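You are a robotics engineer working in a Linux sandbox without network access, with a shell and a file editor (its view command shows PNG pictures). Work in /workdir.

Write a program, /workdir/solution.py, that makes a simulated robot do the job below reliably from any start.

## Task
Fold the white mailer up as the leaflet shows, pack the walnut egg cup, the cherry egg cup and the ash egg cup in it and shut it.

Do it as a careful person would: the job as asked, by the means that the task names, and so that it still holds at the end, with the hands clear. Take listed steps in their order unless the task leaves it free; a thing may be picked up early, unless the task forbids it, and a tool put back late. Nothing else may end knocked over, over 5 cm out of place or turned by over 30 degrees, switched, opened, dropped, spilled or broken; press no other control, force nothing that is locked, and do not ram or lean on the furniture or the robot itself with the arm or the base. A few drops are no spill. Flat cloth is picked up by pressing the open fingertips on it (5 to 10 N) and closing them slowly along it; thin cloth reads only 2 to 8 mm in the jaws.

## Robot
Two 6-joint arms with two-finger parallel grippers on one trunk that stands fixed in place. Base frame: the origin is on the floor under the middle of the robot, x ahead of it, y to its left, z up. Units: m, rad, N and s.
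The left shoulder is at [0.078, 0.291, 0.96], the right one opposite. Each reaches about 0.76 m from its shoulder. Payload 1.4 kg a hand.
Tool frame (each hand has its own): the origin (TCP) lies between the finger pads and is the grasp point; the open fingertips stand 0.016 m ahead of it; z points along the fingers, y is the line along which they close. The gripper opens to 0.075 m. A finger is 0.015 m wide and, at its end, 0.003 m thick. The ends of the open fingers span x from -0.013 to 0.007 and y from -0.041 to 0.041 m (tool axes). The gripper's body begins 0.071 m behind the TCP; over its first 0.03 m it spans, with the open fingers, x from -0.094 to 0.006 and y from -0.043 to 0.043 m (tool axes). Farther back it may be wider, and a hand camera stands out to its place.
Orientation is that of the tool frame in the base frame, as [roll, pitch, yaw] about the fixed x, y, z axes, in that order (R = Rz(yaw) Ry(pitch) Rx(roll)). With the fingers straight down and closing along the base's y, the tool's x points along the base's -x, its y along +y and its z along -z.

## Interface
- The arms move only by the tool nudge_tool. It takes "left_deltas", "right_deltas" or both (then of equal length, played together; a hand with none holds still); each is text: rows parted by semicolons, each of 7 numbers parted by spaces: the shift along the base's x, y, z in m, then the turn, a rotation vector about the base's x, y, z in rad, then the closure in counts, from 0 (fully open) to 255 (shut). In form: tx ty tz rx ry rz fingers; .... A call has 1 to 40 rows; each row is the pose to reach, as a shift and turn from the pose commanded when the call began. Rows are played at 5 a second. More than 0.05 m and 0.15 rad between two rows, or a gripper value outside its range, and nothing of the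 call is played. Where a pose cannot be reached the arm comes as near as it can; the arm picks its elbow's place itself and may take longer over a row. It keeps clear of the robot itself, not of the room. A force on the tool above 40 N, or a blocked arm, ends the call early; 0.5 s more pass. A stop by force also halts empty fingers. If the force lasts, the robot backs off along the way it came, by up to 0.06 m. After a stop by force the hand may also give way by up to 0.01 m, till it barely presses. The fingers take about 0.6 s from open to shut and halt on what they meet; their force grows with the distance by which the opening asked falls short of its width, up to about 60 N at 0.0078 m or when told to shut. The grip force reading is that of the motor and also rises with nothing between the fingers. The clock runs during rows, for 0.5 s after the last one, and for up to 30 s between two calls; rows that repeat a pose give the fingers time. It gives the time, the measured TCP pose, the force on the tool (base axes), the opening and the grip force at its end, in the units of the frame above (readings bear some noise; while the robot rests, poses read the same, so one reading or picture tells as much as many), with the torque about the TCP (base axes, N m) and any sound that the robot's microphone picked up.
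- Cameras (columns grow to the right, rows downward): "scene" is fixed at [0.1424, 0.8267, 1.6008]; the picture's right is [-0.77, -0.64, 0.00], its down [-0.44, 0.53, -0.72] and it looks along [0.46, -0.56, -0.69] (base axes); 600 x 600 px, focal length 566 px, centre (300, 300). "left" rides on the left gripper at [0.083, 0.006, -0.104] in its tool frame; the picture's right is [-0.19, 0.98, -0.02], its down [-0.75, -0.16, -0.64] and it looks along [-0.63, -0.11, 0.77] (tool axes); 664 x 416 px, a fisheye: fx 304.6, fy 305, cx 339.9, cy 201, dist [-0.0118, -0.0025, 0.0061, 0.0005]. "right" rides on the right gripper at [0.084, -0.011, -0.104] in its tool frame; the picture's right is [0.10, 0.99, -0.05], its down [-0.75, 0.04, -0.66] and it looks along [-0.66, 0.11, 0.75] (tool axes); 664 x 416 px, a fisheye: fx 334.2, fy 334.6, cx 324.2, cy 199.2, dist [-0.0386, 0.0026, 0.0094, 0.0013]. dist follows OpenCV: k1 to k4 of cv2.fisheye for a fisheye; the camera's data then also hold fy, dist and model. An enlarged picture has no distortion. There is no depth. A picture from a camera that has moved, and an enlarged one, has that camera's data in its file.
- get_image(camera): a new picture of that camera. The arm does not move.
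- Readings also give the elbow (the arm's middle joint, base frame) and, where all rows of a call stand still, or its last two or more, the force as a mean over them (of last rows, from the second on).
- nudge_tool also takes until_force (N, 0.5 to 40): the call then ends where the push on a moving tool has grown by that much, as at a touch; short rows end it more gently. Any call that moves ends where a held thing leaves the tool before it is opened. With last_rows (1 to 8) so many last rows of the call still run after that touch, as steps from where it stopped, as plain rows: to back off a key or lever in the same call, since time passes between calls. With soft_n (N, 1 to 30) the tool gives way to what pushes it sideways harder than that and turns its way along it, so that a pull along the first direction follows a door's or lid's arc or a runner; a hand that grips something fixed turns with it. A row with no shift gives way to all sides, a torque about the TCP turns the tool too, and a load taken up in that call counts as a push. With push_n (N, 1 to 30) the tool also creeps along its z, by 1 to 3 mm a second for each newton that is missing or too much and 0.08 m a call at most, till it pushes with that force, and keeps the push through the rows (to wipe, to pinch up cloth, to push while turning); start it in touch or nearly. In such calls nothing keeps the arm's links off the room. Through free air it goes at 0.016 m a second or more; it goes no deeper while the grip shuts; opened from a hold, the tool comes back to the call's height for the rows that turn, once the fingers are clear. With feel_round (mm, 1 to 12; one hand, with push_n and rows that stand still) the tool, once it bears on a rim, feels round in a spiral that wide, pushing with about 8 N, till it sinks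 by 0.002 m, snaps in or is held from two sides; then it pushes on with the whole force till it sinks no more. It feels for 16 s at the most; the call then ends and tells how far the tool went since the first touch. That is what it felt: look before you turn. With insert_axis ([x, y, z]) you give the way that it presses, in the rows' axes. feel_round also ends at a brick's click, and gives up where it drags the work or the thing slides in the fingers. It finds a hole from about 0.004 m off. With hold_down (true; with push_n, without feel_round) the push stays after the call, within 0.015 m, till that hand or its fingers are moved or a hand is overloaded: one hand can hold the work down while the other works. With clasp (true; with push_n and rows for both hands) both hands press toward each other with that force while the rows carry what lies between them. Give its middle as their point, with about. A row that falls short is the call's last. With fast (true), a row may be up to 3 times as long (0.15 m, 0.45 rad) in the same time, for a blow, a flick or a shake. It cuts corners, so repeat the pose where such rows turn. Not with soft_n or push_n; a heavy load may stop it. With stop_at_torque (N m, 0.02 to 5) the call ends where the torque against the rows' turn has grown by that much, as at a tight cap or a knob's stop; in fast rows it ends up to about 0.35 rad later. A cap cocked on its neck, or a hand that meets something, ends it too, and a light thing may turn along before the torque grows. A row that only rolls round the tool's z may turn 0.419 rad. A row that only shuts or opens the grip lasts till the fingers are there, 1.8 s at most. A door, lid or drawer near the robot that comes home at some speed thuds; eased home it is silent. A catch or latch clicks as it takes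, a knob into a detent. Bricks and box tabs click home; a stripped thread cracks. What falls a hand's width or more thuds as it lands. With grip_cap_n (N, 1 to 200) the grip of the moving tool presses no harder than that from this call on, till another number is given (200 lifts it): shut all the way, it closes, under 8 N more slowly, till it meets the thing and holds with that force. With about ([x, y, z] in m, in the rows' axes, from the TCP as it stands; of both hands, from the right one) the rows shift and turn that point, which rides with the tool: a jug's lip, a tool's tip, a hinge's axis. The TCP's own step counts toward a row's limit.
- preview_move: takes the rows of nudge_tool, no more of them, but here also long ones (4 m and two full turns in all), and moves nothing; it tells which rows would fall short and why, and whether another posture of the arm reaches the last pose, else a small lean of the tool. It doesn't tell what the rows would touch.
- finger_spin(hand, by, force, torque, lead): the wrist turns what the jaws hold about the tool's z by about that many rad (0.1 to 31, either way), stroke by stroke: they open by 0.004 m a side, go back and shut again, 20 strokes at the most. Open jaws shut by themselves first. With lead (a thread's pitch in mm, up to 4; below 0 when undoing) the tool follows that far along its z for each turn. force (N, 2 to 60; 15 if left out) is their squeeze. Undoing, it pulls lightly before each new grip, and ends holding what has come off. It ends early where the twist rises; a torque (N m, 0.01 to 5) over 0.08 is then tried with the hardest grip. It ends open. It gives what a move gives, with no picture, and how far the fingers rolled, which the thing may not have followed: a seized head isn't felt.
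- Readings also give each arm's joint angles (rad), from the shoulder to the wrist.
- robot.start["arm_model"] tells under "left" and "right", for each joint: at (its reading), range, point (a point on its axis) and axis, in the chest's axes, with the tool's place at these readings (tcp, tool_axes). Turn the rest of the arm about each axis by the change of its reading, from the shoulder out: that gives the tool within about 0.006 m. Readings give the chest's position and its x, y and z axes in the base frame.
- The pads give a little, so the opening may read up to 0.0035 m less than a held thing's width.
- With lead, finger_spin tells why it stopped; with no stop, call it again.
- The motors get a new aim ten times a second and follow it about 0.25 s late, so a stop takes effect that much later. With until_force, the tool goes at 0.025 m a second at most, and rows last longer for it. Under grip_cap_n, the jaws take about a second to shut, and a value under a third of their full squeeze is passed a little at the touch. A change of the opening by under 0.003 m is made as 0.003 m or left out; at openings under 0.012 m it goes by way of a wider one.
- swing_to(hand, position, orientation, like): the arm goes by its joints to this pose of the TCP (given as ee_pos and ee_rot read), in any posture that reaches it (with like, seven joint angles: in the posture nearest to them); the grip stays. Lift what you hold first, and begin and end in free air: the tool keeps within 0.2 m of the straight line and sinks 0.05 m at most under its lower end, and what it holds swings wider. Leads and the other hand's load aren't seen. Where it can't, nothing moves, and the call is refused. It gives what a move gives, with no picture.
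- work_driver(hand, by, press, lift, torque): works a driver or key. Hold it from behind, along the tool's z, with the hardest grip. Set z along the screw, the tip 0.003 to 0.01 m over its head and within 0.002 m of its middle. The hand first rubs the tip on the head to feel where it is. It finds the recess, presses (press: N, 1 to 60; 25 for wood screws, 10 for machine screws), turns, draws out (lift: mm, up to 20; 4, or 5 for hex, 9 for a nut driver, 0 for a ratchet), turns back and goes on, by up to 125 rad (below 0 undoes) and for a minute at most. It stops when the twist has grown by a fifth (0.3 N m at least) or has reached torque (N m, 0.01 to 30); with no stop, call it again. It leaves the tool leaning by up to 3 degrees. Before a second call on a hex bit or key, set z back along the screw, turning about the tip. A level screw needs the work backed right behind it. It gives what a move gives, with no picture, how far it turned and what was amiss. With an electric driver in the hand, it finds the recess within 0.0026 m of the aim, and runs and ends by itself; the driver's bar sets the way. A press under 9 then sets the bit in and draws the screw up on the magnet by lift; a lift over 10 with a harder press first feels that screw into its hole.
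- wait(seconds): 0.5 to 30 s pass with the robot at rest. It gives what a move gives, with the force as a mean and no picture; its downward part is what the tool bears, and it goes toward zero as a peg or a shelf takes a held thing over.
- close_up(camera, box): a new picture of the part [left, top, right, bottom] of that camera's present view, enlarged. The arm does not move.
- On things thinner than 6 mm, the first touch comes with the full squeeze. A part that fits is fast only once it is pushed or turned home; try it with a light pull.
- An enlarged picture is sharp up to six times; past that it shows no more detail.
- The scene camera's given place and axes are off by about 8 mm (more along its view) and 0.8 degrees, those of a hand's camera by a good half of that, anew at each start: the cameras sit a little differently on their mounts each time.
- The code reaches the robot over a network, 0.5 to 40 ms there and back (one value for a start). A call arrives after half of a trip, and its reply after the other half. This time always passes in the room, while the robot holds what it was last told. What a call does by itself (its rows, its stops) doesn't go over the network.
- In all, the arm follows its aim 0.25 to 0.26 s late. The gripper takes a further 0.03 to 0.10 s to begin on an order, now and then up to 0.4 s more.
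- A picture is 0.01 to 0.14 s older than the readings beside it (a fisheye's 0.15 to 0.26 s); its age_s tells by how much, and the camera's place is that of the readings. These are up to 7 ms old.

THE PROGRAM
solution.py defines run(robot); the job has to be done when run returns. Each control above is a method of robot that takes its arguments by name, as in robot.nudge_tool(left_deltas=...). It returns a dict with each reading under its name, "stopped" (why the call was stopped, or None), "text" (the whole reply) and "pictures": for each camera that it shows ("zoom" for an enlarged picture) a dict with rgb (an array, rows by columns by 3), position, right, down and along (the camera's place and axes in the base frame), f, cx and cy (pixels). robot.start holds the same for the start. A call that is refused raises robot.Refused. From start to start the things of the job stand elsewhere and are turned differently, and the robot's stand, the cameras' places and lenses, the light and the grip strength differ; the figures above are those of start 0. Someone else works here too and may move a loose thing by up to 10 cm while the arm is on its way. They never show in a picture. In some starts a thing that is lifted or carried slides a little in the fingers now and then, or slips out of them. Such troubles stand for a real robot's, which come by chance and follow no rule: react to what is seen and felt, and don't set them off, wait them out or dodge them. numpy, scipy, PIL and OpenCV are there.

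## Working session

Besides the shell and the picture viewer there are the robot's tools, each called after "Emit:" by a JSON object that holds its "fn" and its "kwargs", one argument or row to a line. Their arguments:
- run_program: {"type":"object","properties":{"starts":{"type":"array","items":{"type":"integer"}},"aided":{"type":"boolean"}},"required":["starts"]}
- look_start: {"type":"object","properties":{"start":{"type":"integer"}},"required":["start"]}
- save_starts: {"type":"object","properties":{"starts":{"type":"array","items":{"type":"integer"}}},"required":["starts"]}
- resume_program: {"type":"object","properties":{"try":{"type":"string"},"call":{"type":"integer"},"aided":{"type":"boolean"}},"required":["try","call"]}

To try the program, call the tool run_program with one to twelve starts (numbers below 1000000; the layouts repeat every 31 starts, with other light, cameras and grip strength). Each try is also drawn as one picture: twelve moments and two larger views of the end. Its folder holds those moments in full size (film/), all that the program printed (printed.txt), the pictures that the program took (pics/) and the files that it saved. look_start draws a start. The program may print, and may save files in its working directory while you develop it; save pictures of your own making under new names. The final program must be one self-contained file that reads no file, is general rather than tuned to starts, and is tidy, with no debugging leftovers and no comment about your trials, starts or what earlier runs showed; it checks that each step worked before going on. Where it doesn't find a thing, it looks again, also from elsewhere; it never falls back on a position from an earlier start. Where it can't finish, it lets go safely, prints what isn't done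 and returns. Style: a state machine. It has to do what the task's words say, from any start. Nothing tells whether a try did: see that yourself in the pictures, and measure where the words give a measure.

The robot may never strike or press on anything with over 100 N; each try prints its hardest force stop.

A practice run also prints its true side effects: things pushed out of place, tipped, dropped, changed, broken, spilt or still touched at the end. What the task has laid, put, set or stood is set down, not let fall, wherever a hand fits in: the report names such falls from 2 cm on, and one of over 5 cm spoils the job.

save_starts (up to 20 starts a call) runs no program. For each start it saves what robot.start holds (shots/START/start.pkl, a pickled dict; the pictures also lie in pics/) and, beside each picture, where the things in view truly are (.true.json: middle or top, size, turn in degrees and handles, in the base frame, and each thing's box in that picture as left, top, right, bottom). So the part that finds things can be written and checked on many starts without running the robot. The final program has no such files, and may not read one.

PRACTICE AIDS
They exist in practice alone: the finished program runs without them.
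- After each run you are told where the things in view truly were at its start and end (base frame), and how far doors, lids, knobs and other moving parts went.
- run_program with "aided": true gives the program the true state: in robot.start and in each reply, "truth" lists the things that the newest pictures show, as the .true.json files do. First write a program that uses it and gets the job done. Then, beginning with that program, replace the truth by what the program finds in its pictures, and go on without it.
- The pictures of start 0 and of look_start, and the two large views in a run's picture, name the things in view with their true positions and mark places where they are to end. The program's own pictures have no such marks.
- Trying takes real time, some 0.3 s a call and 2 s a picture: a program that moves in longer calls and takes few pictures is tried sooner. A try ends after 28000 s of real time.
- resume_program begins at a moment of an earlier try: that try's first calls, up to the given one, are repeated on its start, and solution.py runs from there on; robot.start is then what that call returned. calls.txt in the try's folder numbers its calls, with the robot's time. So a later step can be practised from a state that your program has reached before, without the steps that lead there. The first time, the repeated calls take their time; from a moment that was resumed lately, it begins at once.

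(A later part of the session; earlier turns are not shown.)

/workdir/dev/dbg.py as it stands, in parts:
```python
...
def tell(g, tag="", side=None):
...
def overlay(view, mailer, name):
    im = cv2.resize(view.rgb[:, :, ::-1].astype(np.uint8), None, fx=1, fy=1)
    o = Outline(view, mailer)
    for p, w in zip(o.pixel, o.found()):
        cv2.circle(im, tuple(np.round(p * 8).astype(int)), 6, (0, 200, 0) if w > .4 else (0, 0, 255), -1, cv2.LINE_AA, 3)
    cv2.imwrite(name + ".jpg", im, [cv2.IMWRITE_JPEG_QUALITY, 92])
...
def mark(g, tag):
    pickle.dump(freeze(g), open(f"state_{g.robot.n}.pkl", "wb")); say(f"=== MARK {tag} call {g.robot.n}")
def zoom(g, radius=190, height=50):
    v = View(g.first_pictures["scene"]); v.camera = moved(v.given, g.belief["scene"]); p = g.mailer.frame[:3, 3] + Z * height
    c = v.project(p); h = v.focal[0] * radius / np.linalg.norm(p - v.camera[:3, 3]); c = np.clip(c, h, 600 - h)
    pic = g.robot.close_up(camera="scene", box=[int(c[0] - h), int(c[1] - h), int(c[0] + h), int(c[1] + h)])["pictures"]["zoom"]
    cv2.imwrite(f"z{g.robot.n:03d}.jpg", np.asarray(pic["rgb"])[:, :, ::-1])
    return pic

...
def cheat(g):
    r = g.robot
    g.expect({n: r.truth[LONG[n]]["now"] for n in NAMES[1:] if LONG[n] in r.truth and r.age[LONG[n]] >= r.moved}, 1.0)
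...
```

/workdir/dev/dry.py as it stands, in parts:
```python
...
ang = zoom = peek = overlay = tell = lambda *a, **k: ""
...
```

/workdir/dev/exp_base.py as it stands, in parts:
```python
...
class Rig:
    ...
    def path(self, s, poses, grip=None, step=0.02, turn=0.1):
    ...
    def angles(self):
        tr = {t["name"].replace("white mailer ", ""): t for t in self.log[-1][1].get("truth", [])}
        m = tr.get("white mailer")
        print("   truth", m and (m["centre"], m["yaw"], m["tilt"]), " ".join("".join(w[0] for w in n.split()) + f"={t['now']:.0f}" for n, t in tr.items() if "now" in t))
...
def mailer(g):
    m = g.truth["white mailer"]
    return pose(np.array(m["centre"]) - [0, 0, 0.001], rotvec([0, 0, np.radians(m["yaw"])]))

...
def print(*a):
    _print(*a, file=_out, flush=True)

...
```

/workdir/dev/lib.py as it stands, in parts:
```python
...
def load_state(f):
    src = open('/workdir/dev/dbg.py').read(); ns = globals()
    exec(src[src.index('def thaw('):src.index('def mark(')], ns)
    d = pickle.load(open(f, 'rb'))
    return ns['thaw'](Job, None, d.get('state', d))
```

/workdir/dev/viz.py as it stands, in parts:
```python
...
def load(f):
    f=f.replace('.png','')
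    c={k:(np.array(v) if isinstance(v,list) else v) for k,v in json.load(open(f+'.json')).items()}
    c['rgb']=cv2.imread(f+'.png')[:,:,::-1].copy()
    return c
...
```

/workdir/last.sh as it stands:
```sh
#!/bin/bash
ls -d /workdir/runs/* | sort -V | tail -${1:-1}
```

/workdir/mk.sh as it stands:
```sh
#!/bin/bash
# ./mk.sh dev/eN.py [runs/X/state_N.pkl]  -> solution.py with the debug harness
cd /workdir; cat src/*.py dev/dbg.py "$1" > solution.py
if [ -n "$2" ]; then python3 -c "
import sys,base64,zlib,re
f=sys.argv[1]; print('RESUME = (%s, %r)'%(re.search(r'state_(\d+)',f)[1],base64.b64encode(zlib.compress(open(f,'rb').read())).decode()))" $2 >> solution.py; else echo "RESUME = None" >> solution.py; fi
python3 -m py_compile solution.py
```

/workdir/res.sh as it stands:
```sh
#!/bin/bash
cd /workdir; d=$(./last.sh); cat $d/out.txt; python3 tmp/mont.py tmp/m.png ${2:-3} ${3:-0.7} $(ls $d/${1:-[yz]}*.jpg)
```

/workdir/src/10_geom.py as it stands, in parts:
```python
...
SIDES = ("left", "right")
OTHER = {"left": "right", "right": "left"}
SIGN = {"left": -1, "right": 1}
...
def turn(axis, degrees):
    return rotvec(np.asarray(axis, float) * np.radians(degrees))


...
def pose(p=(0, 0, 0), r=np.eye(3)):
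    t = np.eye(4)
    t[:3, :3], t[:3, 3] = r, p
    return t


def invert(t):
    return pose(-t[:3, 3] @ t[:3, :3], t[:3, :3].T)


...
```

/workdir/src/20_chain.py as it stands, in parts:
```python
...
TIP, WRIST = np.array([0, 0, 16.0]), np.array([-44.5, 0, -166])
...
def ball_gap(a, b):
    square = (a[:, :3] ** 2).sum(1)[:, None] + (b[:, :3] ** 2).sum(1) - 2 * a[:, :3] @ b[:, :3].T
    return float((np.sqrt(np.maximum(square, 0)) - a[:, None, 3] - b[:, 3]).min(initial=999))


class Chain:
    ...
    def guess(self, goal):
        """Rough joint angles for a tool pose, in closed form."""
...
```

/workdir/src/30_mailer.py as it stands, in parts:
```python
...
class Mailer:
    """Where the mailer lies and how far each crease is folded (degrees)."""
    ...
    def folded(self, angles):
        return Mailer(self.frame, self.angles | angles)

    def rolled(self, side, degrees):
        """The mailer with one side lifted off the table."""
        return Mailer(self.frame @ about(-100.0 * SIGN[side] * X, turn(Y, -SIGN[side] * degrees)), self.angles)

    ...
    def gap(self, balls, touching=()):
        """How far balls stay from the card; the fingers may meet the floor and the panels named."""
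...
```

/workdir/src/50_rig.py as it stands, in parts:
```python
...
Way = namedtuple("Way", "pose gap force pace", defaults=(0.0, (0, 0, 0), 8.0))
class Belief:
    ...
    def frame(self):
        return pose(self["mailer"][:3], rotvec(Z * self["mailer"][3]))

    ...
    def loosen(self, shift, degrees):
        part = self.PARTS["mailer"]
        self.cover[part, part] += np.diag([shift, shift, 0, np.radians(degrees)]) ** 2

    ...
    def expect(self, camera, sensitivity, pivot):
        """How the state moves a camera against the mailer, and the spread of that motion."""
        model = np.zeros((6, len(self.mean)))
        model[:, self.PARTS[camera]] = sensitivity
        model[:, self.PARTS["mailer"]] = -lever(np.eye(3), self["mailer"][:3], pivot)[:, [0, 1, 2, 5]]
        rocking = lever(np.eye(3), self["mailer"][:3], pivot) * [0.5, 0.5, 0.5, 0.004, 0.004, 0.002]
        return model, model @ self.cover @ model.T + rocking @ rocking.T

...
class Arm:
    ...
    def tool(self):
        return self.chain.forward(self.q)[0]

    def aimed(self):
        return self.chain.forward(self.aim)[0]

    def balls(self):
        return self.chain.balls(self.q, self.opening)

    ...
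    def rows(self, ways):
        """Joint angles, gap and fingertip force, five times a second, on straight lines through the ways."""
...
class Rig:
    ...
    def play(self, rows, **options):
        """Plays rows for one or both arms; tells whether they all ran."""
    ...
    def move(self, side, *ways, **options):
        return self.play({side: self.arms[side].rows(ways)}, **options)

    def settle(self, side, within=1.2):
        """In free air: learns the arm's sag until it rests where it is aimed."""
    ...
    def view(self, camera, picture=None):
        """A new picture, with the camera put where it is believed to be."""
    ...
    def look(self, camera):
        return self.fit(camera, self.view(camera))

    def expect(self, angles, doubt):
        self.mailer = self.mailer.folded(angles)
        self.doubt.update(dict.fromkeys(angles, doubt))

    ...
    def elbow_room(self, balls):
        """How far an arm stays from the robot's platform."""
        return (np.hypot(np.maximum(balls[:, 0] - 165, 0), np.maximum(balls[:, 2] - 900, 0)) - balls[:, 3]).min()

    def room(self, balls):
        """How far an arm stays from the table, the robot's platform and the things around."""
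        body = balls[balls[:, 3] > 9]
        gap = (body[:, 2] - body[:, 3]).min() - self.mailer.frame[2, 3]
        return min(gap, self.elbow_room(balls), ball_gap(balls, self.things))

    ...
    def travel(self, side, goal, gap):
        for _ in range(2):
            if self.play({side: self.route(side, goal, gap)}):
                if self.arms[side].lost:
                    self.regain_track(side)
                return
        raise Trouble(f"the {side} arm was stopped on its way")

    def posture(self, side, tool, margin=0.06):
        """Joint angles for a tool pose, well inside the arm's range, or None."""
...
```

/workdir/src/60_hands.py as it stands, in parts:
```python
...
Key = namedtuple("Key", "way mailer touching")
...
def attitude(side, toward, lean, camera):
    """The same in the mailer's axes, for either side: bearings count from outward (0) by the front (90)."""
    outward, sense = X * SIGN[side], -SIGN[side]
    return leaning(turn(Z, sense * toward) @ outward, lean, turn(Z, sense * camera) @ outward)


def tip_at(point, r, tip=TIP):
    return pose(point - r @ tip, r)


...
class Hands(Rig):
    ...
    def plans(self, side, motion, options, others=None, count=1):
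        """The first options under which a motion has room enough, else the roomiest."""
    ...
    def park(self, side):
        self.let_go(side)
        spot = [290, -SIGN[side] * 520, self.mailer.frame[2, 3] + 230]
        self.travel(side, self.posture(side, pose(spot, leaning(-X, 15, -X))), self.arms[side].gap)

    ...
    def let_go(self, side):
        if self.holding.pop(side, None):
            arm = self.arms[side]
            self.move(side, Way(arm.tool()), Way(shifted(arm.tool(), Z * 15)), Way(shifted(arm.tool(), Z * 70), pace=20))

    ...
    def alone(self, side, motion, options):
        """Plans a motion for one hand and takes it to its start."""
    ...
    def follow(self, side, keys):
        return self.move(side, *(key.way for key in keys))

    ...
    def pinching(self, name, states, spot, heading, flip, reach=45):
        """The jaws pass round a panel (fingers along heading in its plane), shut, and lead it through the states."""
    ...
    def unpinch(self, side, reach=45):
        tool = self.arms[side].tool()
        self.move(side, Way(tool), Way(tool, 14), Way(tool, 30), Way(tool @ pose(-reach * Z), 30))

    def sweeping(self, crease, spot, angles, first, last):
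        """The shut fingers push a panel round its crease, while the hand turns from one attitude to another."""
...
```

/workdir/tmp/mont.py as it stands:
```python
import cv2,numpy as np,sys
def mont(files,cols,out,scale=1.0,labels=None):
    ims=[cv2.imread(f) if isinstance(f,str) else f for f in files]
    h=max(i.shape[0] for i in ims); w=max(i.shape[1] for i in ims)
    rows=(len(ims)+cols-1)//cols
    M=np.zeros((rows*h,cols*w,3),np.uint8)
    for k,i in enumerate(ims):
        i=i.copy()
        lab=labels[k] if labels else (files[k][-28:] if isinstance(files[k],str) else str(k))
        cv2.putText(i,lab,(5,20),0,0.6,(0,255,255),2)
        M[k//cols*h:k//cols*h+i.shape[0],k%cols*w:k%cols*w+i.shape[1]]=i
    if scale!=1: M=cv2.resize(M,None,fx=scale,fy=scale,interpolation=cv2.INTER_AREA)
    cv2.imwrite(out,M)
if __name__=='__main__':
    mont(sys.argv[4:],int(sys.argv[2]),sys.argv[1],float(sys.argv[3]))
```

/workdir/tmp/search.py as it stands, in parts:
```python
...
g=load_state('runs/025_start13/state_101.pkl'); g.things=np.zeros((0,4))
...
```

View /workdir/tmp/m.png

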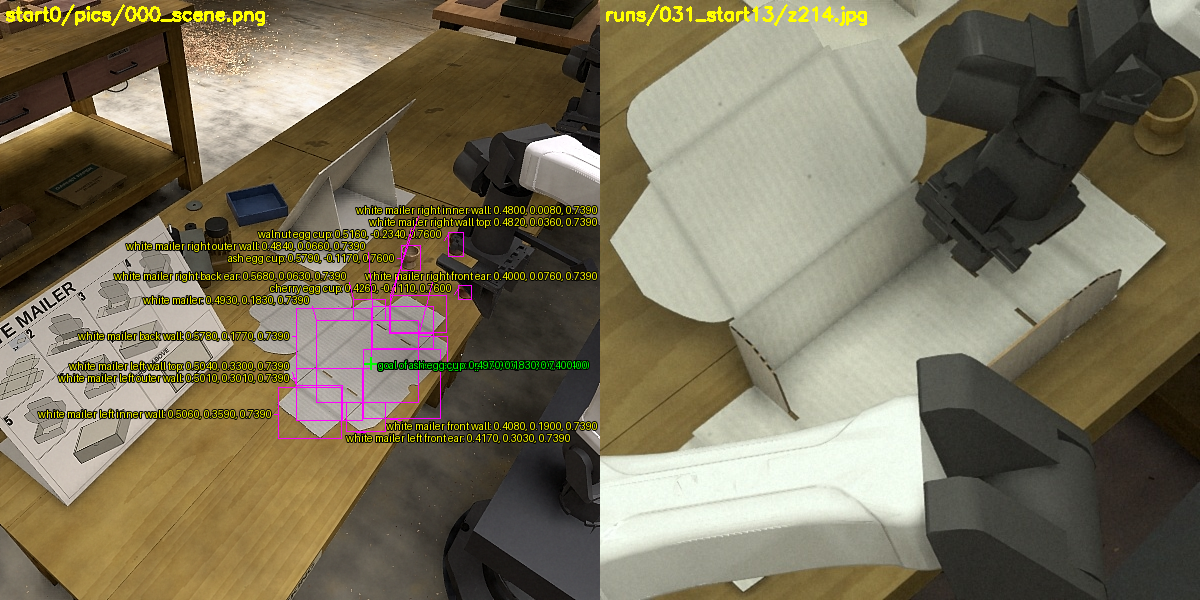

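```bash
cd /workdir && cut -c1-230 runs/031_start13/out.txt | head -40; python3 - <<'EOF'
import json
d=json.load(open('shots/13/pics/000_scene.true.json')) if True else 0
for t in (d if isinstance(d,list) else d.get('things',d))[:4]: print(t)
EOF
ls tmp/*.png | head -30
```

```text
     plan r [(27, ())] 0.0s
     plan l [(9, ((-70, 0), 30, 25, 90))] 0.0s
front=71
     plan r [(20, ((40, 30, 10), (20, 32, 80))), (20, ((20, 30, 10), (20, 32, 80)))] 0.1s
     plan l [(9, ((-70, 0), 30, 25, 90))] 0.0s
[162] look r 0.67x337 0.3s box=[388  59 746],-91,0 est=[382.6  59.  741. ],-90.7  front=71/71 lbe=-1/-1 lw=-4/-4
[163] start r tip=[118.8 -91.2   6.1] aim=[119.1 -92.1   3.3] F=[ 1. -3.  6.] o=0 box=[388  59 746],-91,0 
[164] rfe=10 front=97 r tip=[133.2 -60.3  14.3] aim=[135.1 -60.   14.5] F=[ 1. -1.  1.] o=0 box=[388  59 746],-91,0  front=97 rfe=10
[165] rfe=12 front=120 r tip=[107.6 -53.7  20.2] aim=[ 93.5 -23.7  27.2] F=[ 2. -5.  1.] o=0 box=[388  59 748],-91,1  front=120 rfe=12 ro=-5 rt=4
[166] rfe=-8 front=141 r tip=[ 62.1 -44.5  22.7] aim=[ 55.6 -38.1  22.1] F=[2. 1. 3.] o=0 box=[389  59 746],-91,0  front=141 rfe=-8 ro=0 rt=1
[169] rest rfe=2 front=87 r tip=[150.6 -49.4  85.7] aim=[151.5 -52.1  84.2] F=[-1. -0. -0.] o=0 box=[389  59 746],-90,0  front=87 rfe=2
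[170] look r 0.66x404 0.3s box=[389  59 746],-90,0 est=[383.8  59.  741.2],-90.5  front=87/87 rfe=2/1
     plan r [(16, ((25, 52, 118), (75, 40, 95))), (3, ((15, 42, 100), (40, 33, 95)))] 0.0s
     plan l [(9, ((-70, 0), 30, 25, 90))] 0.0s
[175] look r 0.63x253 0.3s box=[389  59 746],-90,0 est=[383.6  59.8 741. ],-90.3 
[176] start r tip=[118.2  97.3   3.8] aim=[118.   99.9   4.4] F=[ 0. -1.  0.] o=0 box=[389  59 746],-90,0 
[177] rbe=34 back=76 r tip=[129.4  46.4  16.2] aim=[128.4  46.5  17.5] F=[ 1.  3. -1.] o=0 box=[389  59 746],-90,0  rbe=34
[178] rbe=92 back=77 r tip=[93.1 19.4 21.4] aim=[90.1 21.2 23.7] F=[ 1.  0. -0.] o=0 box=[389  59 746],-90,0  rbe=92
[179] rbe=146 back=72 r tip=[58.2 32.9 16.7] aim=[54.5 37.9 19.6] F=[ 1. -1. -1.] o=0 box=[389  59 746],-90,0  back=72 rbe=146
[182] rest rbe=87 back=72 r tip=[144.4  -6.5  73.9] aim=[143.4  -4.6  75.4] F=[-1.  0. -0.] o=0 box=[389  59 746],-90,0  rbe=87
[183] look r 0.66x389 0.3s box=[389  59 746],-90,0 est=[383.7  59.1 741.5],-90.3  back=72/73 rbe=87/86
     plan l [(14, ((40, 30, 10), (20, 32, 80))), (14, ((20, 30, 10), (20, 32, 80)))] 0.1s
     plan r [(12, ((70, 0), 30, 25, 0))] 0.0s
[191] look l 0.77x376 0.3s box=[389  59 746],-90,0 est=[382.5  59.2 741.7],-90.1 
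[192] start l tip=[-120.9  -87.2   12.2] aim=[-120.5  -86.8   12.6] F=[-1. -1.  2.] o=0 box=[389  59 746],-90,0 
[193] lfe=8 front=104 l tip=[-130.8  -57.2   13. ] aim=[-131.5  -51.    14.6] F=[ 1. -1.  0.] o=0 box=[389  59 747],-90,0  front=104 lfe=8
[194] lfe=8 front=120 l tip=[-101.7  -47.7   11. ] aim=[-94.7 -17.8  16.4] F=[-2. -5.  2.] o=0 box=[397  57 748],-95,1  front=120 lo=-4 lt=3 rfe=-0
[195] lfe=0 front=128 l tip=[-54.9 -46.5  15.2] aim=[-56.  -32.3  15.6] F=[ 0. -2.  2.] o=0 box=[397  57 746],-95,0  front=128 lfe=0 lo=0 lt=1
[198] rest lfe=2 front=87 l tip=[-150.1  -46.5   77. ] aim=[-149.9  -46.2   77. ] F=[ 1.  0. -2.] o=0 box=[398  57 746],-95,0  front=87 lfe=2
[199] look l FAILED 0.3s box=[398  57 746],-95,0 est=[382.5  59.2 741.7],-90.1  lfe=2/2
     plan l [(13, ((15, 42, 100), (40, 33, 95))), (12, ((25, 52, 118), (75, 40, 95)))] 0.0s
     plan r [(13, ((70, 0), 30, 25, 0))] 0.0s
[202] look l FAILED 0.3s box=[398  57 746],-95,0 est=[382.5  59.2 741.7],-90.1 
[203] start l tip=[-121.9   99.5    5.5] aim=[-118.4   98.5    1.9] F=[-3. -4.  3.] o=0 box=[398  57 746],-95,0  lbe=1
[204] lbe=32 back=72 l tip=[-129.6   49.7   17.7] aim=[-127.6   46.7   18.7] F=[-1.  2.  0.] o=0 box=[398  57 746],-95,0  lbe=32
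[205] lbe=84 back=66 l tip=[-91.6  23.5  25.3] aim=[-89.4  23.   26.3] F=[-1.  0. -0.] o=0 box=[398  57 746],-95,0  back=66 lbe=84
[206] lbe=134 back=65 l tip=[-55.3  40.3  21.5] aim=[-54.9  38.8  21.2] F=[-1. -2.  2.] o=0 box=[398  57 746],-95,0  lbe=134
[209] rest lbe=80 back=63 l tip=[-148.6   11.3   80.2] aim=[-148.8   11.1   80.6] F=[-1.  3. -0.] o=0 box=[398  57 746],-95,0  back=63 lbe=80
[210] look l FAILED 0.3s box=[398  57 746],-95,0 est=[382.5  59.2 741.7],-90.1  back=63/63 lbe=80/80
[215] look r 0.81x287 0.2s box=[398  57 746],-95,0 est=[388.4  57.6 741.6],-93.8 
{'name': 'white mailer', 'centre': [0.41, 0.018, 0.746], 'size': [0.181, 0.117, 0.002], 'yaw': -72.0, 'tilt': 0, 'foot_top_z': [0.745, 0.747], 'box': [310, 299, 380, 376]}
{'name': 'walnut egg cup', 'centre': [0.436, -0.306, 0.768], 'size': [0.044, 0.042, 0.045], 'yaw': -77.0, 'tilt': 0, 'foot_top_z': [0.745, 0.791], 'box': [417, 232, 435, 256]}
{'name': 'white mailer inside', 'top': [0.414, 0.019, 0.747], 'size': [0.142, 0.091], 'yaw': -72.0}
{'name': 'cherry egg cup', 'centre': [0.31, -0.228, 0.768], 'size': [0.044, 0.042, 0.045], 'yaw': -109.0, 'tilt': 0, 'foot_top_z': [0.745, 0.791], 'box': [440, 277, 459, 302]}
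tmp/m.png
```

```bash
cd /workdir && cat > tmp/s2.py <<'EOF'
import sys; sys.path.insert(0,'tmp')
from search import *
import search as S
def why(side,motion,angles,o):
    out=[]
    for f in S.POSES:
        g.mailer=Mailer(f,angles); arm=g.arms[side]; w=[99]*4; j=0
        for way,m,t in motion(*o):
            q=arm.nominal.guess(way.pose); lim=arm.nominal.limits
            sl=np.minimum(q-lim[:,0],lim[:,1]-q); sl[2]=min(sl[2],q[2]-.6)
            if np.degrees(sl.min())<w[0]: j=sl.argmin()
            b=arm.nominal.balls(q,way.gap)
            behind=(f[0,3]+185-b[:,0]-b[:,3])[b[:,2]-b[:,3]<1010].min()
            w=np.minimum(w,[np.degrees(sl.min()),g.room(b),m.gap(b,t),behind])
        out.append(f"j{j}:{w[0]:.0f} room {w[1]:.0f} card {w[2]:.0f} behind {w[3]:.0f}")
    return " | ".join(out)
if __name__=='__main__':
  A={"front":82,"back":77,"lid":-20}
  for name,sv in (("left front ear",-1),("left back ear",1)):
    wall=name.split()[1]
    mo=lambda h,f: g.pinching(name,[g.mailer]+[g.mailer.folded({name:a,wall:76}) for a in (20,55,90,120,150)],(-122,sv*97),-sv*(90-h),f)
    for f in (1,-1):
        for h in (-15,0,15,30): print(name,h,f,why("left",mo,A,(h,f)))
EOF
python3 tmp/s2.py
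```

```text
left front ear -15 1 j5:-46 room -1 card -1 behind 99 | j5:-55 room 58 card -1 behind 99
left front ear 0 1 j5:-51 room 21 card 4 behind 99 | j5:-53 room 64 card 4 behind 99
left front ear 15 1 j5:-56 room 37 card 6 behind 99 | j5:-52 room 62 card 6 behind 99
left front ear 30 1 j5:-60 room 46 card 9 behind 82 | j5:-52 room 54 card 9 behind 82
left front ear -15 -1 j5:-19 room -10 card 8 behind 99 | j5:-9 room 65 card 8 behind 99
left front ear 0 -1 j5:-6 room 15 card 10 behind 99 | j5:2 room 60 card 10 behind 99
left front ear 15 -1 j5:4 room 52 card 12 behind 77 | j5:10 room 51 card 12 behind 74
left front ear 30 -1 j5:13 room 47 card -0 behind 31 | j3:-2 room 33 card -3 behind 29
left back ear -15 1 j5:-52 room 50 card -19 behind -32 | j5:-48 room 25 card -18 behind -21
left back ear 0 1 j5:-52 room 49 card -18 behind -35 | j5:-48 room 26 card -18 behind -36
left back ear 15 1 j5:-53 room 47 card 4 behind -34 | j5:-49 room 25 card 4 behind -34
left back ear 30 1 j5:-55 room 42 card 12 behind -27 | j5:-50 room 22 card 18 behind -27
left back ear -15 -1 j2:-21 room 21 card -38 behind -72 | j2:-21 room 21 card -41 behind -35
left back ear 0 -1 j3:11 room 47 card -28 behind -36 | j2:-21 room 24 card -33 behind -22
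left back ear 15 -1 j3:18 room 50 card -15 behind -37 | j2:-21 room 26 card -15 behind -36
left back ear 30 -1 j3:14 room 48 card -13 behind -37 | j2:-21 room 26 card -12 behind -37
```

```bash
cd /workdir && cat > dev/x1.py <<'EOF'
CHEAT = True
def experiment(g):
    for side in SIDES:
      other = OTHER[side]; s = SIGN[other]
      def mo2(u,h,f): return g.pinching("front",[g.mailer, g.mailer.folded({"front": 76})],(s*u,-92),90+s*h,f*s)
      o2 = g.alone(other, mo2, [(u,h,f) for u in (45,) for h in (20,35,5) for f in (-1,1)])
      g.look(other); k2 = mo2(*o2); g.follow(other, k2); g.move(other, k2[-1].way._replace(force=-4*Z)); g.expect({"front": 76}, 3); tell(g, "held " + ang(g, "front"), other)
      for name, sv, options in (("front ear", -1, [((t, 30, c), (20, 32, 80)) for c in (10, 30) for t in (40, 20, 0) ]), ("back ear", 1, [((25, 52, 118), (75, 40, 95)), ((15, 42, 100), (40, 33, 95))])):
        name = side + " " + name; wall = name.split()[1]
        mo = lambda a, b: g.sweeping(name, (130 * SIGN[side], sv * 72), np.linspace(g.mailer.angles[name] - 20, 155, 7), attitude(side, *a), attitude(side, *b))
        p = g.plans(side, mo, options, g.arms[other].balls())[0]; o = p.option; g.let_go(side)
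        g.travel(side, p.q, 0); g.settle(side); g.belief.loosen(2, 1); g.look(side)
        keys = mo(*o)
        g.follow(side, keys[:2]); tell(g, "start", side)
        for i in (3, 5, 7):
            g.follow(side, keys[i - 1:i + 1]); tell(g, ang(g, name, wall), side)
        g.robot.wait(seconds=10); g.expect({name: 88}, 3)
        g.follow(side, keys[:3:-1]); g.move(side, Way(keys[4].way.pose @ pose(-70 * Z))); tell(g, "rest " + ang(g, name, wall), side); g.belief.loosen(2, 1); g.look(side)
      zoom(g)
      if side == "left": g.unpinch(other); g.park(other)
    mark(g, "ears")
EOF
./mk.sh dev/x1.py runs/028_start13/state_150.pkl && python3 dev/dry.py
```

```text
     plan r [(28, (45, 20, -1))] 0.0s
     plan l [(17, ((40, 30, 10), (20, 32, 80)))] 0.0s
     plan l [(9, ((25, 52, 118), (75, 40, 95)))] 0.0s
     plan l [(29, (45, 20, -1))] 0.0s
     plan r [(17, ((40, 30, 10), (20, 32, 80)))] 0.0s
     plan r [(9, ((25, 52, 118), (75, 40, 95)))] 0.0s
=== MARK ears call 200
=== MARK end call 200
```

Emit:
{"fn": "resume_program", "kwargs": {
  "try": "028_start13",
  "call": 150,
  "aided": true
}}

```text
start 13: the program ran to its end; ended at 648 s after 62 calls; force stops 0; side effects: order box front is still touched; picture: runs/032_start13/film.png
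truly, at the start (base frame, m): white mailer middle [0.41, 0.018, 0.746], turned -72.0 degrees; walnut egg cup middle [0.436, -0.306, 0.768], turned -77.0 degrees; white mailer inside top [0.414, 0.019, 0.747], turned -72.0 degrees; cherry egg cup middle [0.31, -0.228, 0.768], turned -109.0 degrees; ash egg cup middle [0.39, -0.217, 0.768], turned -77.0 degrees; white mailer front wall middle [0.329, -0.008, 0.746], turned to 0.0 degrees (shut 90.0, open 0.0); white mailer left front ear middle [0.295, 0.101, 0.746], turned to -0.0 degrees (shut 90.0, open 0.0); white mailer left outer wall middle [0.374, 0.13, 0.746], turned to 0.0 degrees (shut 90.0, open 0.0); white mailer left wall top middle [0.365, 0.158, 0.746], turned to 0.0 degrees (shut 90.0, open 0.0); white mailer right front ear middle [0.365, -0.116, 0.746], turned to -0.0 degrees (shut 90.0, open 0.0); white mailer left inner wall middle [0.356, 0.186, 0.746], turned to 0.0 degrees (shut 90.0, open 0.0); white mailer right inner wall middle [0.464, -0.15, 0.746], turned to 0.0 degrees (shut 90.0, open 0.0); white mailer right wall top middle [0.455, -0.122, 0.746], turned to 0.0 degrees (shut 90.0, open 0.0); white mailer right outer wall middle [0.446, -0.094, 0.746], turned to 0.0 degrees (shut 90.0, open 0.0); white mailer back wall middle [0.491, 0.044, 0.746], turned to -0.0 degrees (shut 90.0, open 0.0); white mailer left back ear middle [0.455, 0.152, 0.746], turned to 0.0 degrees (shut 90.0, open 0.0)
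truly, at the end (base frame, m): white mailer middle [0.389, 0.059, 0.746], turned -91.0 degrees; walnut egg cup middle [0.436, -0.306, 0.768], turned -77.0 degrees; white mailer inside top [0.393, 0.059, 0.747], turned -91.0 degrees; cherry egg cup middle [0.31, -0.228, 0.768], turned -109.0 degrees; ash egg cup middle [0.39, -0.217, 0.768], turned -77.0 degrees; white mailer front wall middle [0.324, 0.06, 0.772], turned to 76.0 degrees (shut 90.0, open 0.0); white mailer left front ear middle [0.351, 0.147, 0.777], turned to 91.8 degrees (shut 90.0, open 0.0); white mailer right wall top middle [0.387, -0.089, 0.747], turned to 1.1 degrees (shut 90.0, open 0.0); white mailer right front ear middle [0.348, -0.028, 0.777], turned to 91.5 degrees (shut 90.0, open 0.0); white mailer right inner wall middle [0.386, -0.117, 0.748], turned to 1.2 degrees (shut 90.0, open 0.0); white mailer right outer wall middle [0.387, -0.059, 0.746], turned to 0.2 degrees (shut 90.0, open 0.0); white mailer right back ear middle [0.431, -0.029, 0.779], turned to 93.1 degrees (shut 90.0, open 0.0); white mailer left outer wall middle [0.391, 0.177, 0.746], turned to 0.1 degrees (shut 90.0, open 0.0); white mailer left back ear middle [0.434, 0.145, 0.779], turned to 93.8 degrees (shut 90.0, open 0.0); white mailer left wall top middle [0.392, 0.206, 0.747], turned to -0.0 degrees (shut 90.0, open 0.0); white mailer right lid wing middle [0.504, -0.046, 0.842], turned to 1.0 degrees (shut 90.0, open 0.0)
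truly, parts that move: white mailer front wall turns from 90 (shut) to 0 (open) degrees: 0 at the start, 0 to 86.7 on the way, 76 at the end; white mailer left front ear turns from 90 (shut) to 0 (open) degrees: -0 at the start, -10.8 to 154.1 on the way, 91.8 at the end; white mailer left outer wall turns from 90 (shut) to 0 (open) degrees: 0 at the start, 0 to 0.1 on the way, 0.1 at the end; white mailer left wall top turns from 90 (shut) to 0 (open) degrees: 0 at the start, 0 to 0 on the way, -0 at the end; white mailer right front ear turns from 90 (shut) to 0 (open) degrees: -0 at the start, -7.9 to 153.5 on the way, 91.5 at the end; white mailer left inner wall turns from 90 (shut) to 0 (open) degrees: 0 at the start, 0 to 0 on the way, -0 at the end; white mailer right inner wall turns from 90 (shut) to 0 (open) degrees: 0 at the start, 0 to 1.2 on the way, 1.2 at the end; white mailer right wall top turns from 90 (shut) to 0 (open) degrees: 0 at the start, 0 to 1.2 on the way, 1.1 at the end
```

```bash
cd /workdir && ./res.sh 'z' 2 0.8 | cut -c1-200
```

```text
     plan r [(28, (45, 20, -1))] 0.0s
[153] look r 0.77x297 0.3s box=[388  59 746],-91,0 est=[381.9  59.6 741.3],-90.6 
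[155] held front=76 r tip=[ 44.8 -66.4  34. ] aim=[ 45.  -66.7  33.2] F=[ 1. -1.  2.] o=2 box=[388  59 746],-91,0  front=76
     plan l [(17, ((40, 30, 10), (20, 32, 80)))] 0.0s
[157] look l 0.80x388 0.2s box=[388  59 746],-91,0 est=[380.5  59.6 741.6],-90.7  front=76/76
[158] start l tip=[-119.3  -92.9    6.3] aim=[-118.2  -92.3    5.9] F=[ 1. -0.  1.] o=0 box=[388  59 746],-91,0  lbe=-1
[159] lfe=31 front=76 l tip=[-133.5  -63.2   13.3] aim=[-134.1  -57.3   14.9] F=[-1. -2. -1.] o=0 box=[388  58 746],-92,0  lfe=31
[160] lfe=93 front=76 l tip=[-92.5 -24.1  23.1] aim=[-91.3 -21.4  24.1] F=[-0. -1.  0.] o=0 box=[388  58 746],-92,0  lfe=93 lw=-4
[161] lfe=154 front=76 l tip=[-54.7 -37.6  19.1] aim=[-53.5 -39.   19.6] F=[-0.  1.  1.] o=0 box=[388  58 746],-91,0  lfe=154
[164] rest lfe=92 front=75 l tip=[-149.6  -49.4   82.9] aim=[-150.   -49.1   82.5] F=[ 0.  2. -0.] o=0 box=[388  58 746],-91,0  lfe=92
[165] look l 0.77x351 0.2s box=[388  58 746],-91,0 est=[381.4  60.3 741.8],-91.0  lfe=92/92
     plan l [(10, ((25, 52, 118), (75, 40, 95)))] 0.0s
[167] look l 0.94x208 0.0s box=[388  58 746],-91,0 est=[382.5  59.2 741.8],-91.2 
[168] start l tip=[-120.   100.3    5.9] aim=[-117.8  100.1    3.7] F=[-5. -4.  5.] o=0 box=[388  58 746],-91,0 
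[169] lbe=33 back=76 l tip=[-129.   48.   18.] aim=[-127.8   45.6   18. ] F=[ 0.  1. -2.] o=0 box=[388  58 747],-91,1  lbe=33
[170] lbe=95 back=75 l tip=[-89.3  23.4  24.7] aim=[-87.4  21.6  24.3] F=[-1.  0. -2.] o=0 box=[388  58 746],-91,0  lbe=95
[171] lbe=157 back=70 l tip=[-53.4  39.9  18.1] aim=[-52.5  41.2  19.2] F=[-1. -1. -0.] o=0 box=[388  58 746],-91,0  back=70 lbe=157
[174] rest lbe=94 back=70 l tip=[-141.1   -5.    76.1] aim=[-141.8   -5.3   76.2] F=[-1.  2. -0.] o=0 box=[388  58 746],-91,0  lbe=94
[175] look l 0.91x363 0.0s box=[388  58 746],-91,0 est=[381.6  60.8 742.4],-91.2  back=70/70 lbe=94/93
     plan l [(28, (45, 20, -1))] 0.0s
[181] look l 0.94x270 0.0s box=[388  58 746],-91,0 est=[381.7  60.5 742. ],-90.9 
[183] held front=76 l tip=[-43.2 -67.6  32. ] aim=[-45.  -66.7  33.2] F=[1. 0. 4.] o=2 box=[389  58 746],-91,0 
     plan r [(17, ((40, 30, 10), (20, 32, 80)))] 0.0s
[186] look r 0.71x381 0.2s box=[389  58 746],-91,0 est=[381.9  59.3 741.8],-90.4 
[187] start r tip=[121.  -90.8   6.6] aim=[120.3 -89.7   6.7] F=[ 1. -2.  4.] o=0 box=[389  58 746],-91,0 
[188] rfe=36 front=76 r tip=[135.2 -59.7  12.4] aim=[133.2 -54.7  15.6] F=[ 1. -2.  0.] o=0 box=[389  59 746],-91,0  rfe=36
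[189] rfe=93 front=76 r tip=[ 92.1 -24.9  21.2] aim=[ 90.4 -21.3  24. ] F=[ 2. -2.  0.] o=0 box=[389  59 746],-91,0  rfe=93
[190] rfe=154 front=76 r tip=[ 54.4 -38.   18.1] aim=[ 53.5 -38.9  19.5] F=[-1.  0.  2.] o=0 box=[389  59 746],-91,0  rfe=154
[193] rest rfe=92 front=76 r tip=[148.8 -48.5  80.8] aim=[149.  -48.2  82.6] F=[-1.  0. -0.] o=0 box=[389  59 746],-91,0  rfe=92
[194] look r 0.71x327 0.2s box=[389  59 746],-91,0 est=[382.8  58.2 741.8],-90.3  rfe=92/91 ri=1/2
     plan r [(10, ((25, 52, 118), (75, 40, 95)))] 0.0s
[197] look r 0.77x255 0.3s box=[389  59 746],-91,0 est=[383.1  59.3 741.8],-90.4 
[198] start r tip=[119.9 104.2   3. ] aim=[116.9 102.7  -0.8] F=[ 1. -1.  2.] o=0 box=[389  59 746],-91,0 
[202] rbe=31 back=? r tip=[129.3  49.7  18.5] aim=[128.3  47.7  18.9] F=[-1.  1. -1.] o=0 box=[389  59 747],-91,0  rbe=31
[203] rbe=94 back=72 r tip=[90.  24.9 27. ] aim=[87.4 23.8 27.5] F=[ 1. -1. -0.] o=0 box=[389  59 746],-91,0  back=72 rbe=94
[204] rbe=156 back=69 r tip=[54.5 39.9 18.8] aim=[52.4 43.2 20.5] F=[ 1. -1.  0.] o=0 box=[389  59 746],-91,0  back=69 rbe=156
[210] rest rbe=93 back=? r tip=[141.6  -2.8  77.8] aim=[141.7  -3.2  78.9] F=[-0.  0. -1.] o=0 box=[389  59 746],-91,0  rbe=93
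[211] look r 0.78x403 0.2s box=[389  59 746],-91,0 est=[384.1  59.4 741.7],-90.4  lbe=94/95 rbe=93/92
=== MARK ears call 212
=== MARK end call 212
```

```bash
cd /workdir
cat > tmp/s3.py <<'EOF'
import sys; sys.path.insert(0,'tmp')
from s2 import *
A={"front":76,"back":70,"lid":-20,**{s+" "+e+" ear":92 for s in SIDES for e in ("front","back")}}
side="left"
def mo(v,h,f,c,roll,end):
    m=g.mailer
    return g.pinching(side+" inner",[m.rolled(side,roll).folded({side+" top":c,side+" inner":c})]+[m.folded({side+" outer":a,side+" top":b,side+" inner":b}) for a,b in ((25,c),(55,5),(88,5),(91,end))],(-180,v),h,f)
for y in (0,60,120):
  S.POSES[:]=[pose([x,y,740],turn(Z,-90)) for x in (350,430)]
  for f in (-1,):
    for h in (-30,-15,0,15,30): print(y,h,f,why(side,mo,A,(0,h,f,5,12,20)))
EOF
python3 tmp/s3.py
```

```text
0 -30 -1 j3:-38 room 19 card -27 behind -74 | j3:-42 room 8 card -5 behind -33
0 -15 -1 j3:-33 room 22 card 4 behind -14 | j3:-31 room 22 card -1 behind -13
0 0 -1 j3:-17 room 33 card 29 behind 33 | j3:-24 room 24 card 15 behind 33
0 15 -1 j3:3 room 37 card 28 behind 85 | j2:-21 room 26 card 27 behind 86
0 30 -1 j2:19 room 2 card 27 behind 99 | j3:21 room 47 card 27 behind 99
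60 -30 -1 j3:-38 room 16 card -36 behind -75 | j3:-46 room 7 card -12 behind -38
60 -15 -1 j3:-17 room 33 card -10 behind -18 | j3:-38 room 13 card 1 behind -10
60 0 -1 j3:1 room 47 card 29 behind 33 | j3:-22 room 25 card 27 behind 33
60 15 -1 j3:17 room 37 card 29 behind 84 | j3:11 room 46 card 28 behind 84
60 30 -1 j4:17 room 2 card 28 behind 99 | j4:18 room 50 card 27 behind 99
120 -30 -1 j3:-48 room 7 card -35 behind -71 | j3:-48 room 6 card -23 behind -36
120 -15 -1 j3:-20 room 29 card -12 behind -18 | j3:-42 room 9 card -2 behind -9
120 0 -1 j3:-2 room 43 card 29 behind 33 | j3:-17 room 30 card 29 behind 33
120 15 -1 j3:17 room 37 card 29 behind 84 | j3:15 room 46 card 29 behind 84
120 30 -1 j4:17 room 2 card 28 behind 99 | j4:17 room 50 card 28 behind 99
```

```bash
cd /workdir && cat > dev/x3.py <<'EOF'
CHEAT = True
def experiment(g):
    side, other = "right", "left"; s = SIGN[side]
    m = g.mailer; ROLL = 9
    grip = invert(m.frame) @ g.arms[other].aimed()
    g.move(other, Way(m.rolled(side, ROLL).frame @ grip)); tell(g, "rolled", other)
    def mo(v, h, c): return g.pinching(side + " inner", [m.rolled(side, ROLL).folded({side + " top": c, side + " inner": c})] + [m.folded({side + " outer": a, side + " top": b, side + " inner": b}) for a, b in ((25, c), (55, 5), (88, 5), (91, 20))], (s * 182, v), 90 + s * (90 - h), s, 35)
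    p = g.plans(side, mo, [(v, h, c) for c in (5, 10) for v in (0,) for h in (22, 32, 12, 42)], g.arms[other].balls())[0]; k = mo(*p.option)
    g.travel(side, p.q, 30); g.settle(side); overlay(g.view(side), m.rolled(side, ROLL), "y1")
    g.follow(side, k[:4]); tell(g, "pinched", side)
    g.play({other: g.arms[other].rows([Way(m.frame @ grip, force=-4 * Z)]), side: g.arms[side].rows([k[4].way])})
    N = [side + " outer", side + " top", side + " inner"]
    for kk in k[5:]:
        g.move(side, kk.way); tell(g, ang(g, *N), side)
    zoom(g); g.robot.wait(seconds=5)
    g.move(side, k[6].way, k[5].way); g.unpinch(side); tell(g, "rest " + ang(g, *N), side); cheat(g); mark(g, "outer up")
    def wipe(tilt):
        keys = []
        for w, z, lean, gap, a, b in ((180,130,30,40,50,8),(165,75,30,40,50,8),(120,80,30,40,68,8),(88,80,30,40,85,10),(70,74,30,40,90,25),(60,57,30,40,90,45),(66,38,15,28,90,67),(76,26,0,17,90,80),(80,14,0,13,90,85),(86.4,14,0,4,90,90)):
            r = turn(Y, s * lean) @ attitude(side, 90, tilt, 90)
            corner = TIP + [6, -gap / 2 * np.sign(r[0, 1]) * s, 0]
            keys.append(Key(Way(g.mailer.frame @ tip_at([s * w, 0, z], r, corner), gap, pace=5), g.mailer.folded(dict(zip(N, (a, b, b)))), N + [side + " front ear", side + " back ear"]))
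        return keys
    p = g.plans(side, wipe, [(20,), (10,), (30,)], g.arms[other].balls())[0]
    g.travel(side, p.q, 40); g.settle(side); g.belief.loosen(3, 2); g.look(side); k = wipe(*p.option)
    g.follow(side, k[:3])
    for i, kk in enumerate(k[3:]):
        g.move(side, kk.way); tell(g, ang(g, *N, "back", side + " back ear"), side)
        if i in (2, 4): zoom(g)
    t = g.arms[side].tool(); g.move(side, Way(t, 30), Way(t @ pose(-80 * Z), 30)); tell(g, ang(g, *N, "back", side + " back ear"), side); zoom(g)
EOF
./mk.sh dev/x3.py runs/032_start13/state_212.pkl && python3 dev/dry.py
```

```text
     plan r [(-69, (0, 42, 10))] 0.1s
=== MARK outer up call 223
     plan r [(22, (20,))] 0.0s
=== MARK end call 234
```

```bash
cd /workdir && cat >> dev/dbg.py <<'EOF'
def why(g, side, keys, others=None):
    arm = g.arms[side]; out = []
    for way, m, t in keys:
        q = arm.nominal.guess(way.pose); lim = arm.nominal.limits
        sl = np.minimum(q - lim[:, 0], lim[:, 1] - q); sl[2] = min(sl[2], q[2] - .6); p = g.posture(side, way.pose)
        if p is None: out.append(f"j{sl.argmin()}:{np.degrees(sl.min()):.0f}!"); continue
        b = arm.chain.balls(p, way.gap); body = b[b[:, 3] > 9]
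        v = dict(table=(body[:, 2] - body[:, 3]).min() - g.mailer.frame[2, 3], plat=g.elbow_room(b), things=ball_gap(b, g.things), card=m.gap(b, t), arm=ball_gap(b, others) if others is not None else 99)
        n = min(v, key=v.get); out.append(f"{n} {v[n]:.0f}")
    return ", ".join(out)
EOF
sed -i 's/^    p = g.plans(side, mo, \[(v, h, c)/    for h in (12,22,32,42): say(h, why(g, side, mo(0,h,5), g.arms[other].balls()))\n&/' dev/x3.py; ./mk.sh dev/x3.py runs/032_start13/state_212.pkl && python3 dev/dry.py
```

```text
12 table 48, table 37, table 40, table 40, card 31, card 31, card 31, j3:-23!
22 table 47, table 36, table 38, table 38, card 30, card 30, card 30, j2:-21!
32 plat 35, table 35, table 36, card 35, card 29, card 29, arm 27, j3:5!
42 j3:-17!, j3:-14!, j3:-14!, j3:-14!, card 28, card 28, arm 16, arm -59
     plan r [(-69, (0, 42, 10))] 0.1s
=== MARK outer up call 223
     plan r [(22, (20,))] 0.0s
=== MARK end call 234
```

```bash
cd /workdir && sed -i 's/(88, 5), (91, 20))/(75, 3), (90, 3))/; /for h in (12,22,32,42): say/d' dev/x3.py; ./mk.sh dev/x3.py runs/032_start13/state_212.pkl && python3 dev/dry.py; python3 - <<'EOF'
import sys; sys.path.insert(0,'/workdir/dev')
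from lib import *
g=load_state('/workdir/runs/032_start13/state_212.pkl'); print(g.things)
EOF
```

```text
     plan r [(30, (0, 22, 5))] 0.0s
=== MARK outer up call 223
     plan r [(22, (20,))] 0.0s
=== MARK end call 234

[[ 645. -187.  746.   40.]
 [ 680. -187.  816.   40.]
 [ 715. -187.  886.   40.]
 [ 750. -187.  966.   40.]
 [ 645. -242.  746.   40.]
 [ 680. -242.  816.   40.]
 [ 715. -242.  886.   40.]
 [ 750. -242.  966.   40.]
 [ 645. -302.  746.   40.]
 [ 680. -302.  816.   40.]
 [ 715. -302.  886.   40.]
 [ 750. -302.  966.   40.]
 [ 645. -362.  746.   40.]
 [ 680. -362.  816.   40.]
 [ 715. -362.  886.   40.]
 [ 750. -362.  966.   40.]
 [ 645.  223.  746.   40.]
 [ 680.  223.  816.   40.]
 [ 715.  223.  886.   40.]
 [ 750.  223.  966.   40.]
 [ 645.  278.  746.   40.]
 [ 680.  278.  816.   40.]
 [ 715.  278.  886.   40.]
 [ 750.  278.  966.   40.]
 [ 645.  338.  746.   40.]
 [ 680.  338.  816.   40.]
 [ 715.  338.  886.   40.]
 [ 750.  338.  966.   40.]
 [ 645.  398.  746.   40.]
 [ 680.  398.  816.   40.]
 [ 715.  398.  886.   40.]
 [ 750.  398.  966.   40.]]
```

```bash
cd /workdir && sed -i 's/ROLL = 9/ROLL = 12; g.things = np.vstack([g.things, [[436,-306,765,30],[310,-228,765,30],[390,-217,765,30]]])/' dev/x3.py; ./mk.sh dev/x3.py runs/032_start13/state_212.pkl && python3 dev/dry.py
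```

```text
     plan r [(25, (0, 22, 10))] 0.0s
=== MARK outer up call 223
     plan r [(22, (20,))] 0.0s
=== MARK end call 234
```

Emit:
{"fn": "resume_program", "kwargs": {
  "try": "032_start13",
  "call": 212,
  "aided": true
}}

```text
start 13: the program ran to its end; ended at 695 s after 38 calls; force stops 0; side effects: order box front is still touched; picture: runs/033_start13/film.png
truly, at the start (base frame, m): white mailer middle [0.41, 0.018, 0.746], turned -72.0 degrees; walnut egg cup middle [0.436, -0.306, 0.768], turned -77.0 degrees; white mailer inside top [0.414, 0.019, 0.747], turned -72.0 degrees; cherry egg cup middle [0.31, -0.228, 0.768], turned -109.0 degrees; ash egg cup middle [0.39, -0.217, 0.768], turned -77.0 degrees; white mailer front wall middle [0.329, -0.008, 0.746], turned to 0.0 degrees (shut 90.0, open 0.0); white mailer left front ear middle [0.295, 0.101, 0.746], turned to -0.0 degrees (shut 90.0, open 0.0); white mailer left outer wall middle [0.374, 0.13, 0.746], turned to 0.0 degrees (shut 90.0, open 0.0); white mailer left wall top middle [0.365, 0.158, 0.746], turned to 0.0 degrees (shut 90.0, open 0.0); white mailer right front ear middle [0.365, -0.116, 0.746], turned to -0.0 degrees (shut 90.0, open 0.0); white mailer left inner wall middle [0.356, 0.186, 0.746], turned to 0.0 degrees (shut 90.0, open 0.0); white mailer right inner wall middle [0.464, -0.15, 0.746], turned to 0.0 degrees (shut 90.0, open 0.0); white mailer right wall top middle [0.455, -0.122, 0.746], turned to 0.0 degrees (shut 90.0, open 0.0); white mailer right outer wall middle [0.446, -0.094, 0.746], turned to 0.0 degrees (shut 90.0, open 0.0); white mailer back wall middle [0.491, 0.044, 0.746], turned to -0.0 degrees (shut 90.0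, open 0.0); white mailer left back ear middle [0.455, 0.152, 0.746], turned to 0.0 degrees (shut 90.0, open 0.0)
truly, at the end (base frame, m): white mailer middle [0.388, 0.061, 0.746], turned -91.0 degrees; walnut egg cup middle [0.436, -0.306, 0.768], turned -77.0 degrees; white mailer inside top [0.392, 0.061, 0.747], turned -91.0 degrees; cherry egg cup middle [0.31, -0.228, 0.768], turned -109.0 degrees; ash egg cup middle [0.39, -0.217, 0.768], turned -77.0 degrees; white mailer front wall middle [0.323, 0.062, 0.772], turned to 76.6 degrees (shut 90.0, open 0.0); white mailer left front ear middle [0.35, 0.149, 0.777], turned to 91.6 degrees (shut 90.0, open 0.0); white mailer right front ear middle [0.347, -0.026, 0.777], turned to 91.5 degrees (shut 90.0, open 0.0); white mailer right back ear middle [0.43, -0.027, 0.779], turned to 93.1 degrees (shut 90.0, open 0.0); white mailer left outer wall middle [0.39, 0.179, 0.747], turned to 0.9 degrees (shut 90.0, open 0.0); white mailer right outer wall middle [0.386, -0.057, 0.746], turned to 0.0 degrees (shut 90.0, open 0.0); white mailer left back ear middle [0.433, 0.147, 0.779], turned to 93.6 degrees (shut 90.0, open 0.0); white mailer right wall top middle [0.386, -0.086, 0.746], turned to 0.1 degrees (shut 90.0, open 0.0); white mailer left wall top middle [0.39, 0.208, 0.747], turned to 1.0 degrees (shut 90.0, open 0.0); white mailer right inner wall middle [0.385, -0.115, 0.747], turned to 0.3 degrees (shut 90.0, open 0.0); white mailer right lid wing middle [0.503, -0.043, 0.842], turned to 1.0 degrees (shut 90.0, open 0.0)
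truly, parts that move: white mailer front wall turns from 90 (shut) to 0 (open) degrees: 0 at the start, 0 to 86.7 on the way, 76.6 at the end; white mailer left front ear turns from 90 (shut) to 0 (open) degrees: -0 at the start, -10.8 to 154.1 on the way, 91.6 at the end; white mailer left outer wall turns from 90 (shut) to 0 (open) degrees: 0 at the start, 0 to 10.2 on the way, 0.9 at the end; white mailer left wall top turns from 90 (shut) to 0 (open) degrees: 0 at the start, 0 to 1 on the way, 1 at the end; white mailer right front ear turns from 90 (shut) to 0 (open) degrees: -0 at the start, -7.9 to 153.5 on the way, 91.5 at the end; white mailer left inner wall turns from 90 (shut) to 0 (open) degrees: 0 at the start, 0 to 0.3 on the way, 0.3 at the end; white mailer right inner wall turns from 90 (shut) to 0 (open) degrees: 0 at the start, 0 to 1.2 on the way, 0.3 at the end; white mailer right wall top turns from 90 (shut) to 0 (open) degrees: 0 at the start, 0 to 1.2 on the way, 0.1 at the end
```

```bash
cd /workdir && ./res.sh '[yz]' 3 0.7 | cut -c1-200
```

```text
[213] rolled l tip=[-54.5 -68.9  42.8] aim=[-54.7 -68.6  43.5] F=[ 1.  1. -1.] o=2 box=[388  62 765],-91,11  lo=10
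     plan r [(25, (0, 22, 10))] 0.1s
[218] pinched r tip=[170.4   2.9  72.2] aim=[171.   -0.   71.3] F=[ 0. -0.  1.] o=0 box=[388  62 765],-91,11  ro=-2
[220] ro=0 rt=0 ri=0 r tip=[137.7   2.6  79.7] aim=[137.8  -0.   78.6] F=[ 1.  0. -2.] o=0 box=[388  61 746],-91,0  lo=1 ro=0
[221] ro=0 rt=0 ri=0 r tip=[110.    1.9  90.5] aim=[110.8  -0.   89.7] F=[ 1. -2. -1.] o=0 box=[388  61 746],-91,0 
[225] ro=0 rt=0 ri=? r tip=[85.4  1.7 92.5] aim=[87.1 -0.  91.9] F=[ 3. -2. -0.] o=0 box=[388  61 746],-91,0 
[229] rest ro=0 rt=0 ri=0 r tip=[151.9 -12.3 118.8] aim=[153.5 -14.4 117.5] F=[ 0.  1. -0.] o=30 box=[388  61 746],-91,0 
=== MARK outer up call 229
     plan r [(22, (20,))] 0.0s
[232] look r 0.70x363 0.3s box=[388  61 746],-91,0 est=[383.8  62.6 741.7],-90.4  ri=0/0
[237] ro=0 rt=0 ri=0 back=? rbe=93 r tip=[105.8   4.8  72.4] aim=[106.3   5.6  71.8] F=[1. 0. 1.] o=40 box=[388  61 746],-91,0 
[238] ro=0 rt=0 ri=0 back=69 rbe=93 r tip=[88.3  4.6 66.7] aim=[88.3  5.6 65.8] F=[ 0. -1.  0.] o=40 box=[388  61 746],-91,0 
[239] ro=0 rt=0 ri=0 back=69 rbe=93 r tip=[77.7  4.9 49.8] aim=[78.4  5.6 48.8] F=[ 1.  0. -0.] o=40 box=[388  61 746],-91,0 
[241] ro=0 rt=0 ri=0 back=69 rbe=93 r tip=[79.7  5.6 36.4] aim=[80.1  5.6 36.4] F=[ 1. -2. -1.] o=28 box=[388  61 746],-91,0 
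[242] ro=0 rt=0 ri=0 back=69 rbe=93 r tip=[84.6  5.9 28.7] aim=[84.5  5.6 28.1] F=[ 2. -2. -1.] o=17 box=[388  61 746],-91,0 
[244] ro=0 rt=0 ri=0 back=69 rbe=93 r tip=[85.9  6.2 17.2] aim=[86.5  5.6 16.1] F=[ 1. -1.  0.] o=13 box=[388  61 746],-91,0 
[245] ro=0 rt=0 ri=0 back=69 rbe=94 r tip=[87.2  6.2 16.8] aim=[88.4  5.6 16.1] F=[ 0. -1.  1.] o=4 box=[388  61 746],-91,0 
[249] ro=0 rt=0 ri=0 back=? rbe=93 r tip=[ 86.3 -22.1  90.7] aim=[ 87.3 -21.5  91.8] F=[ 0. -0. -1.] o=30 box=[388  61 746],-91,0 
=== MARK end call 250
```

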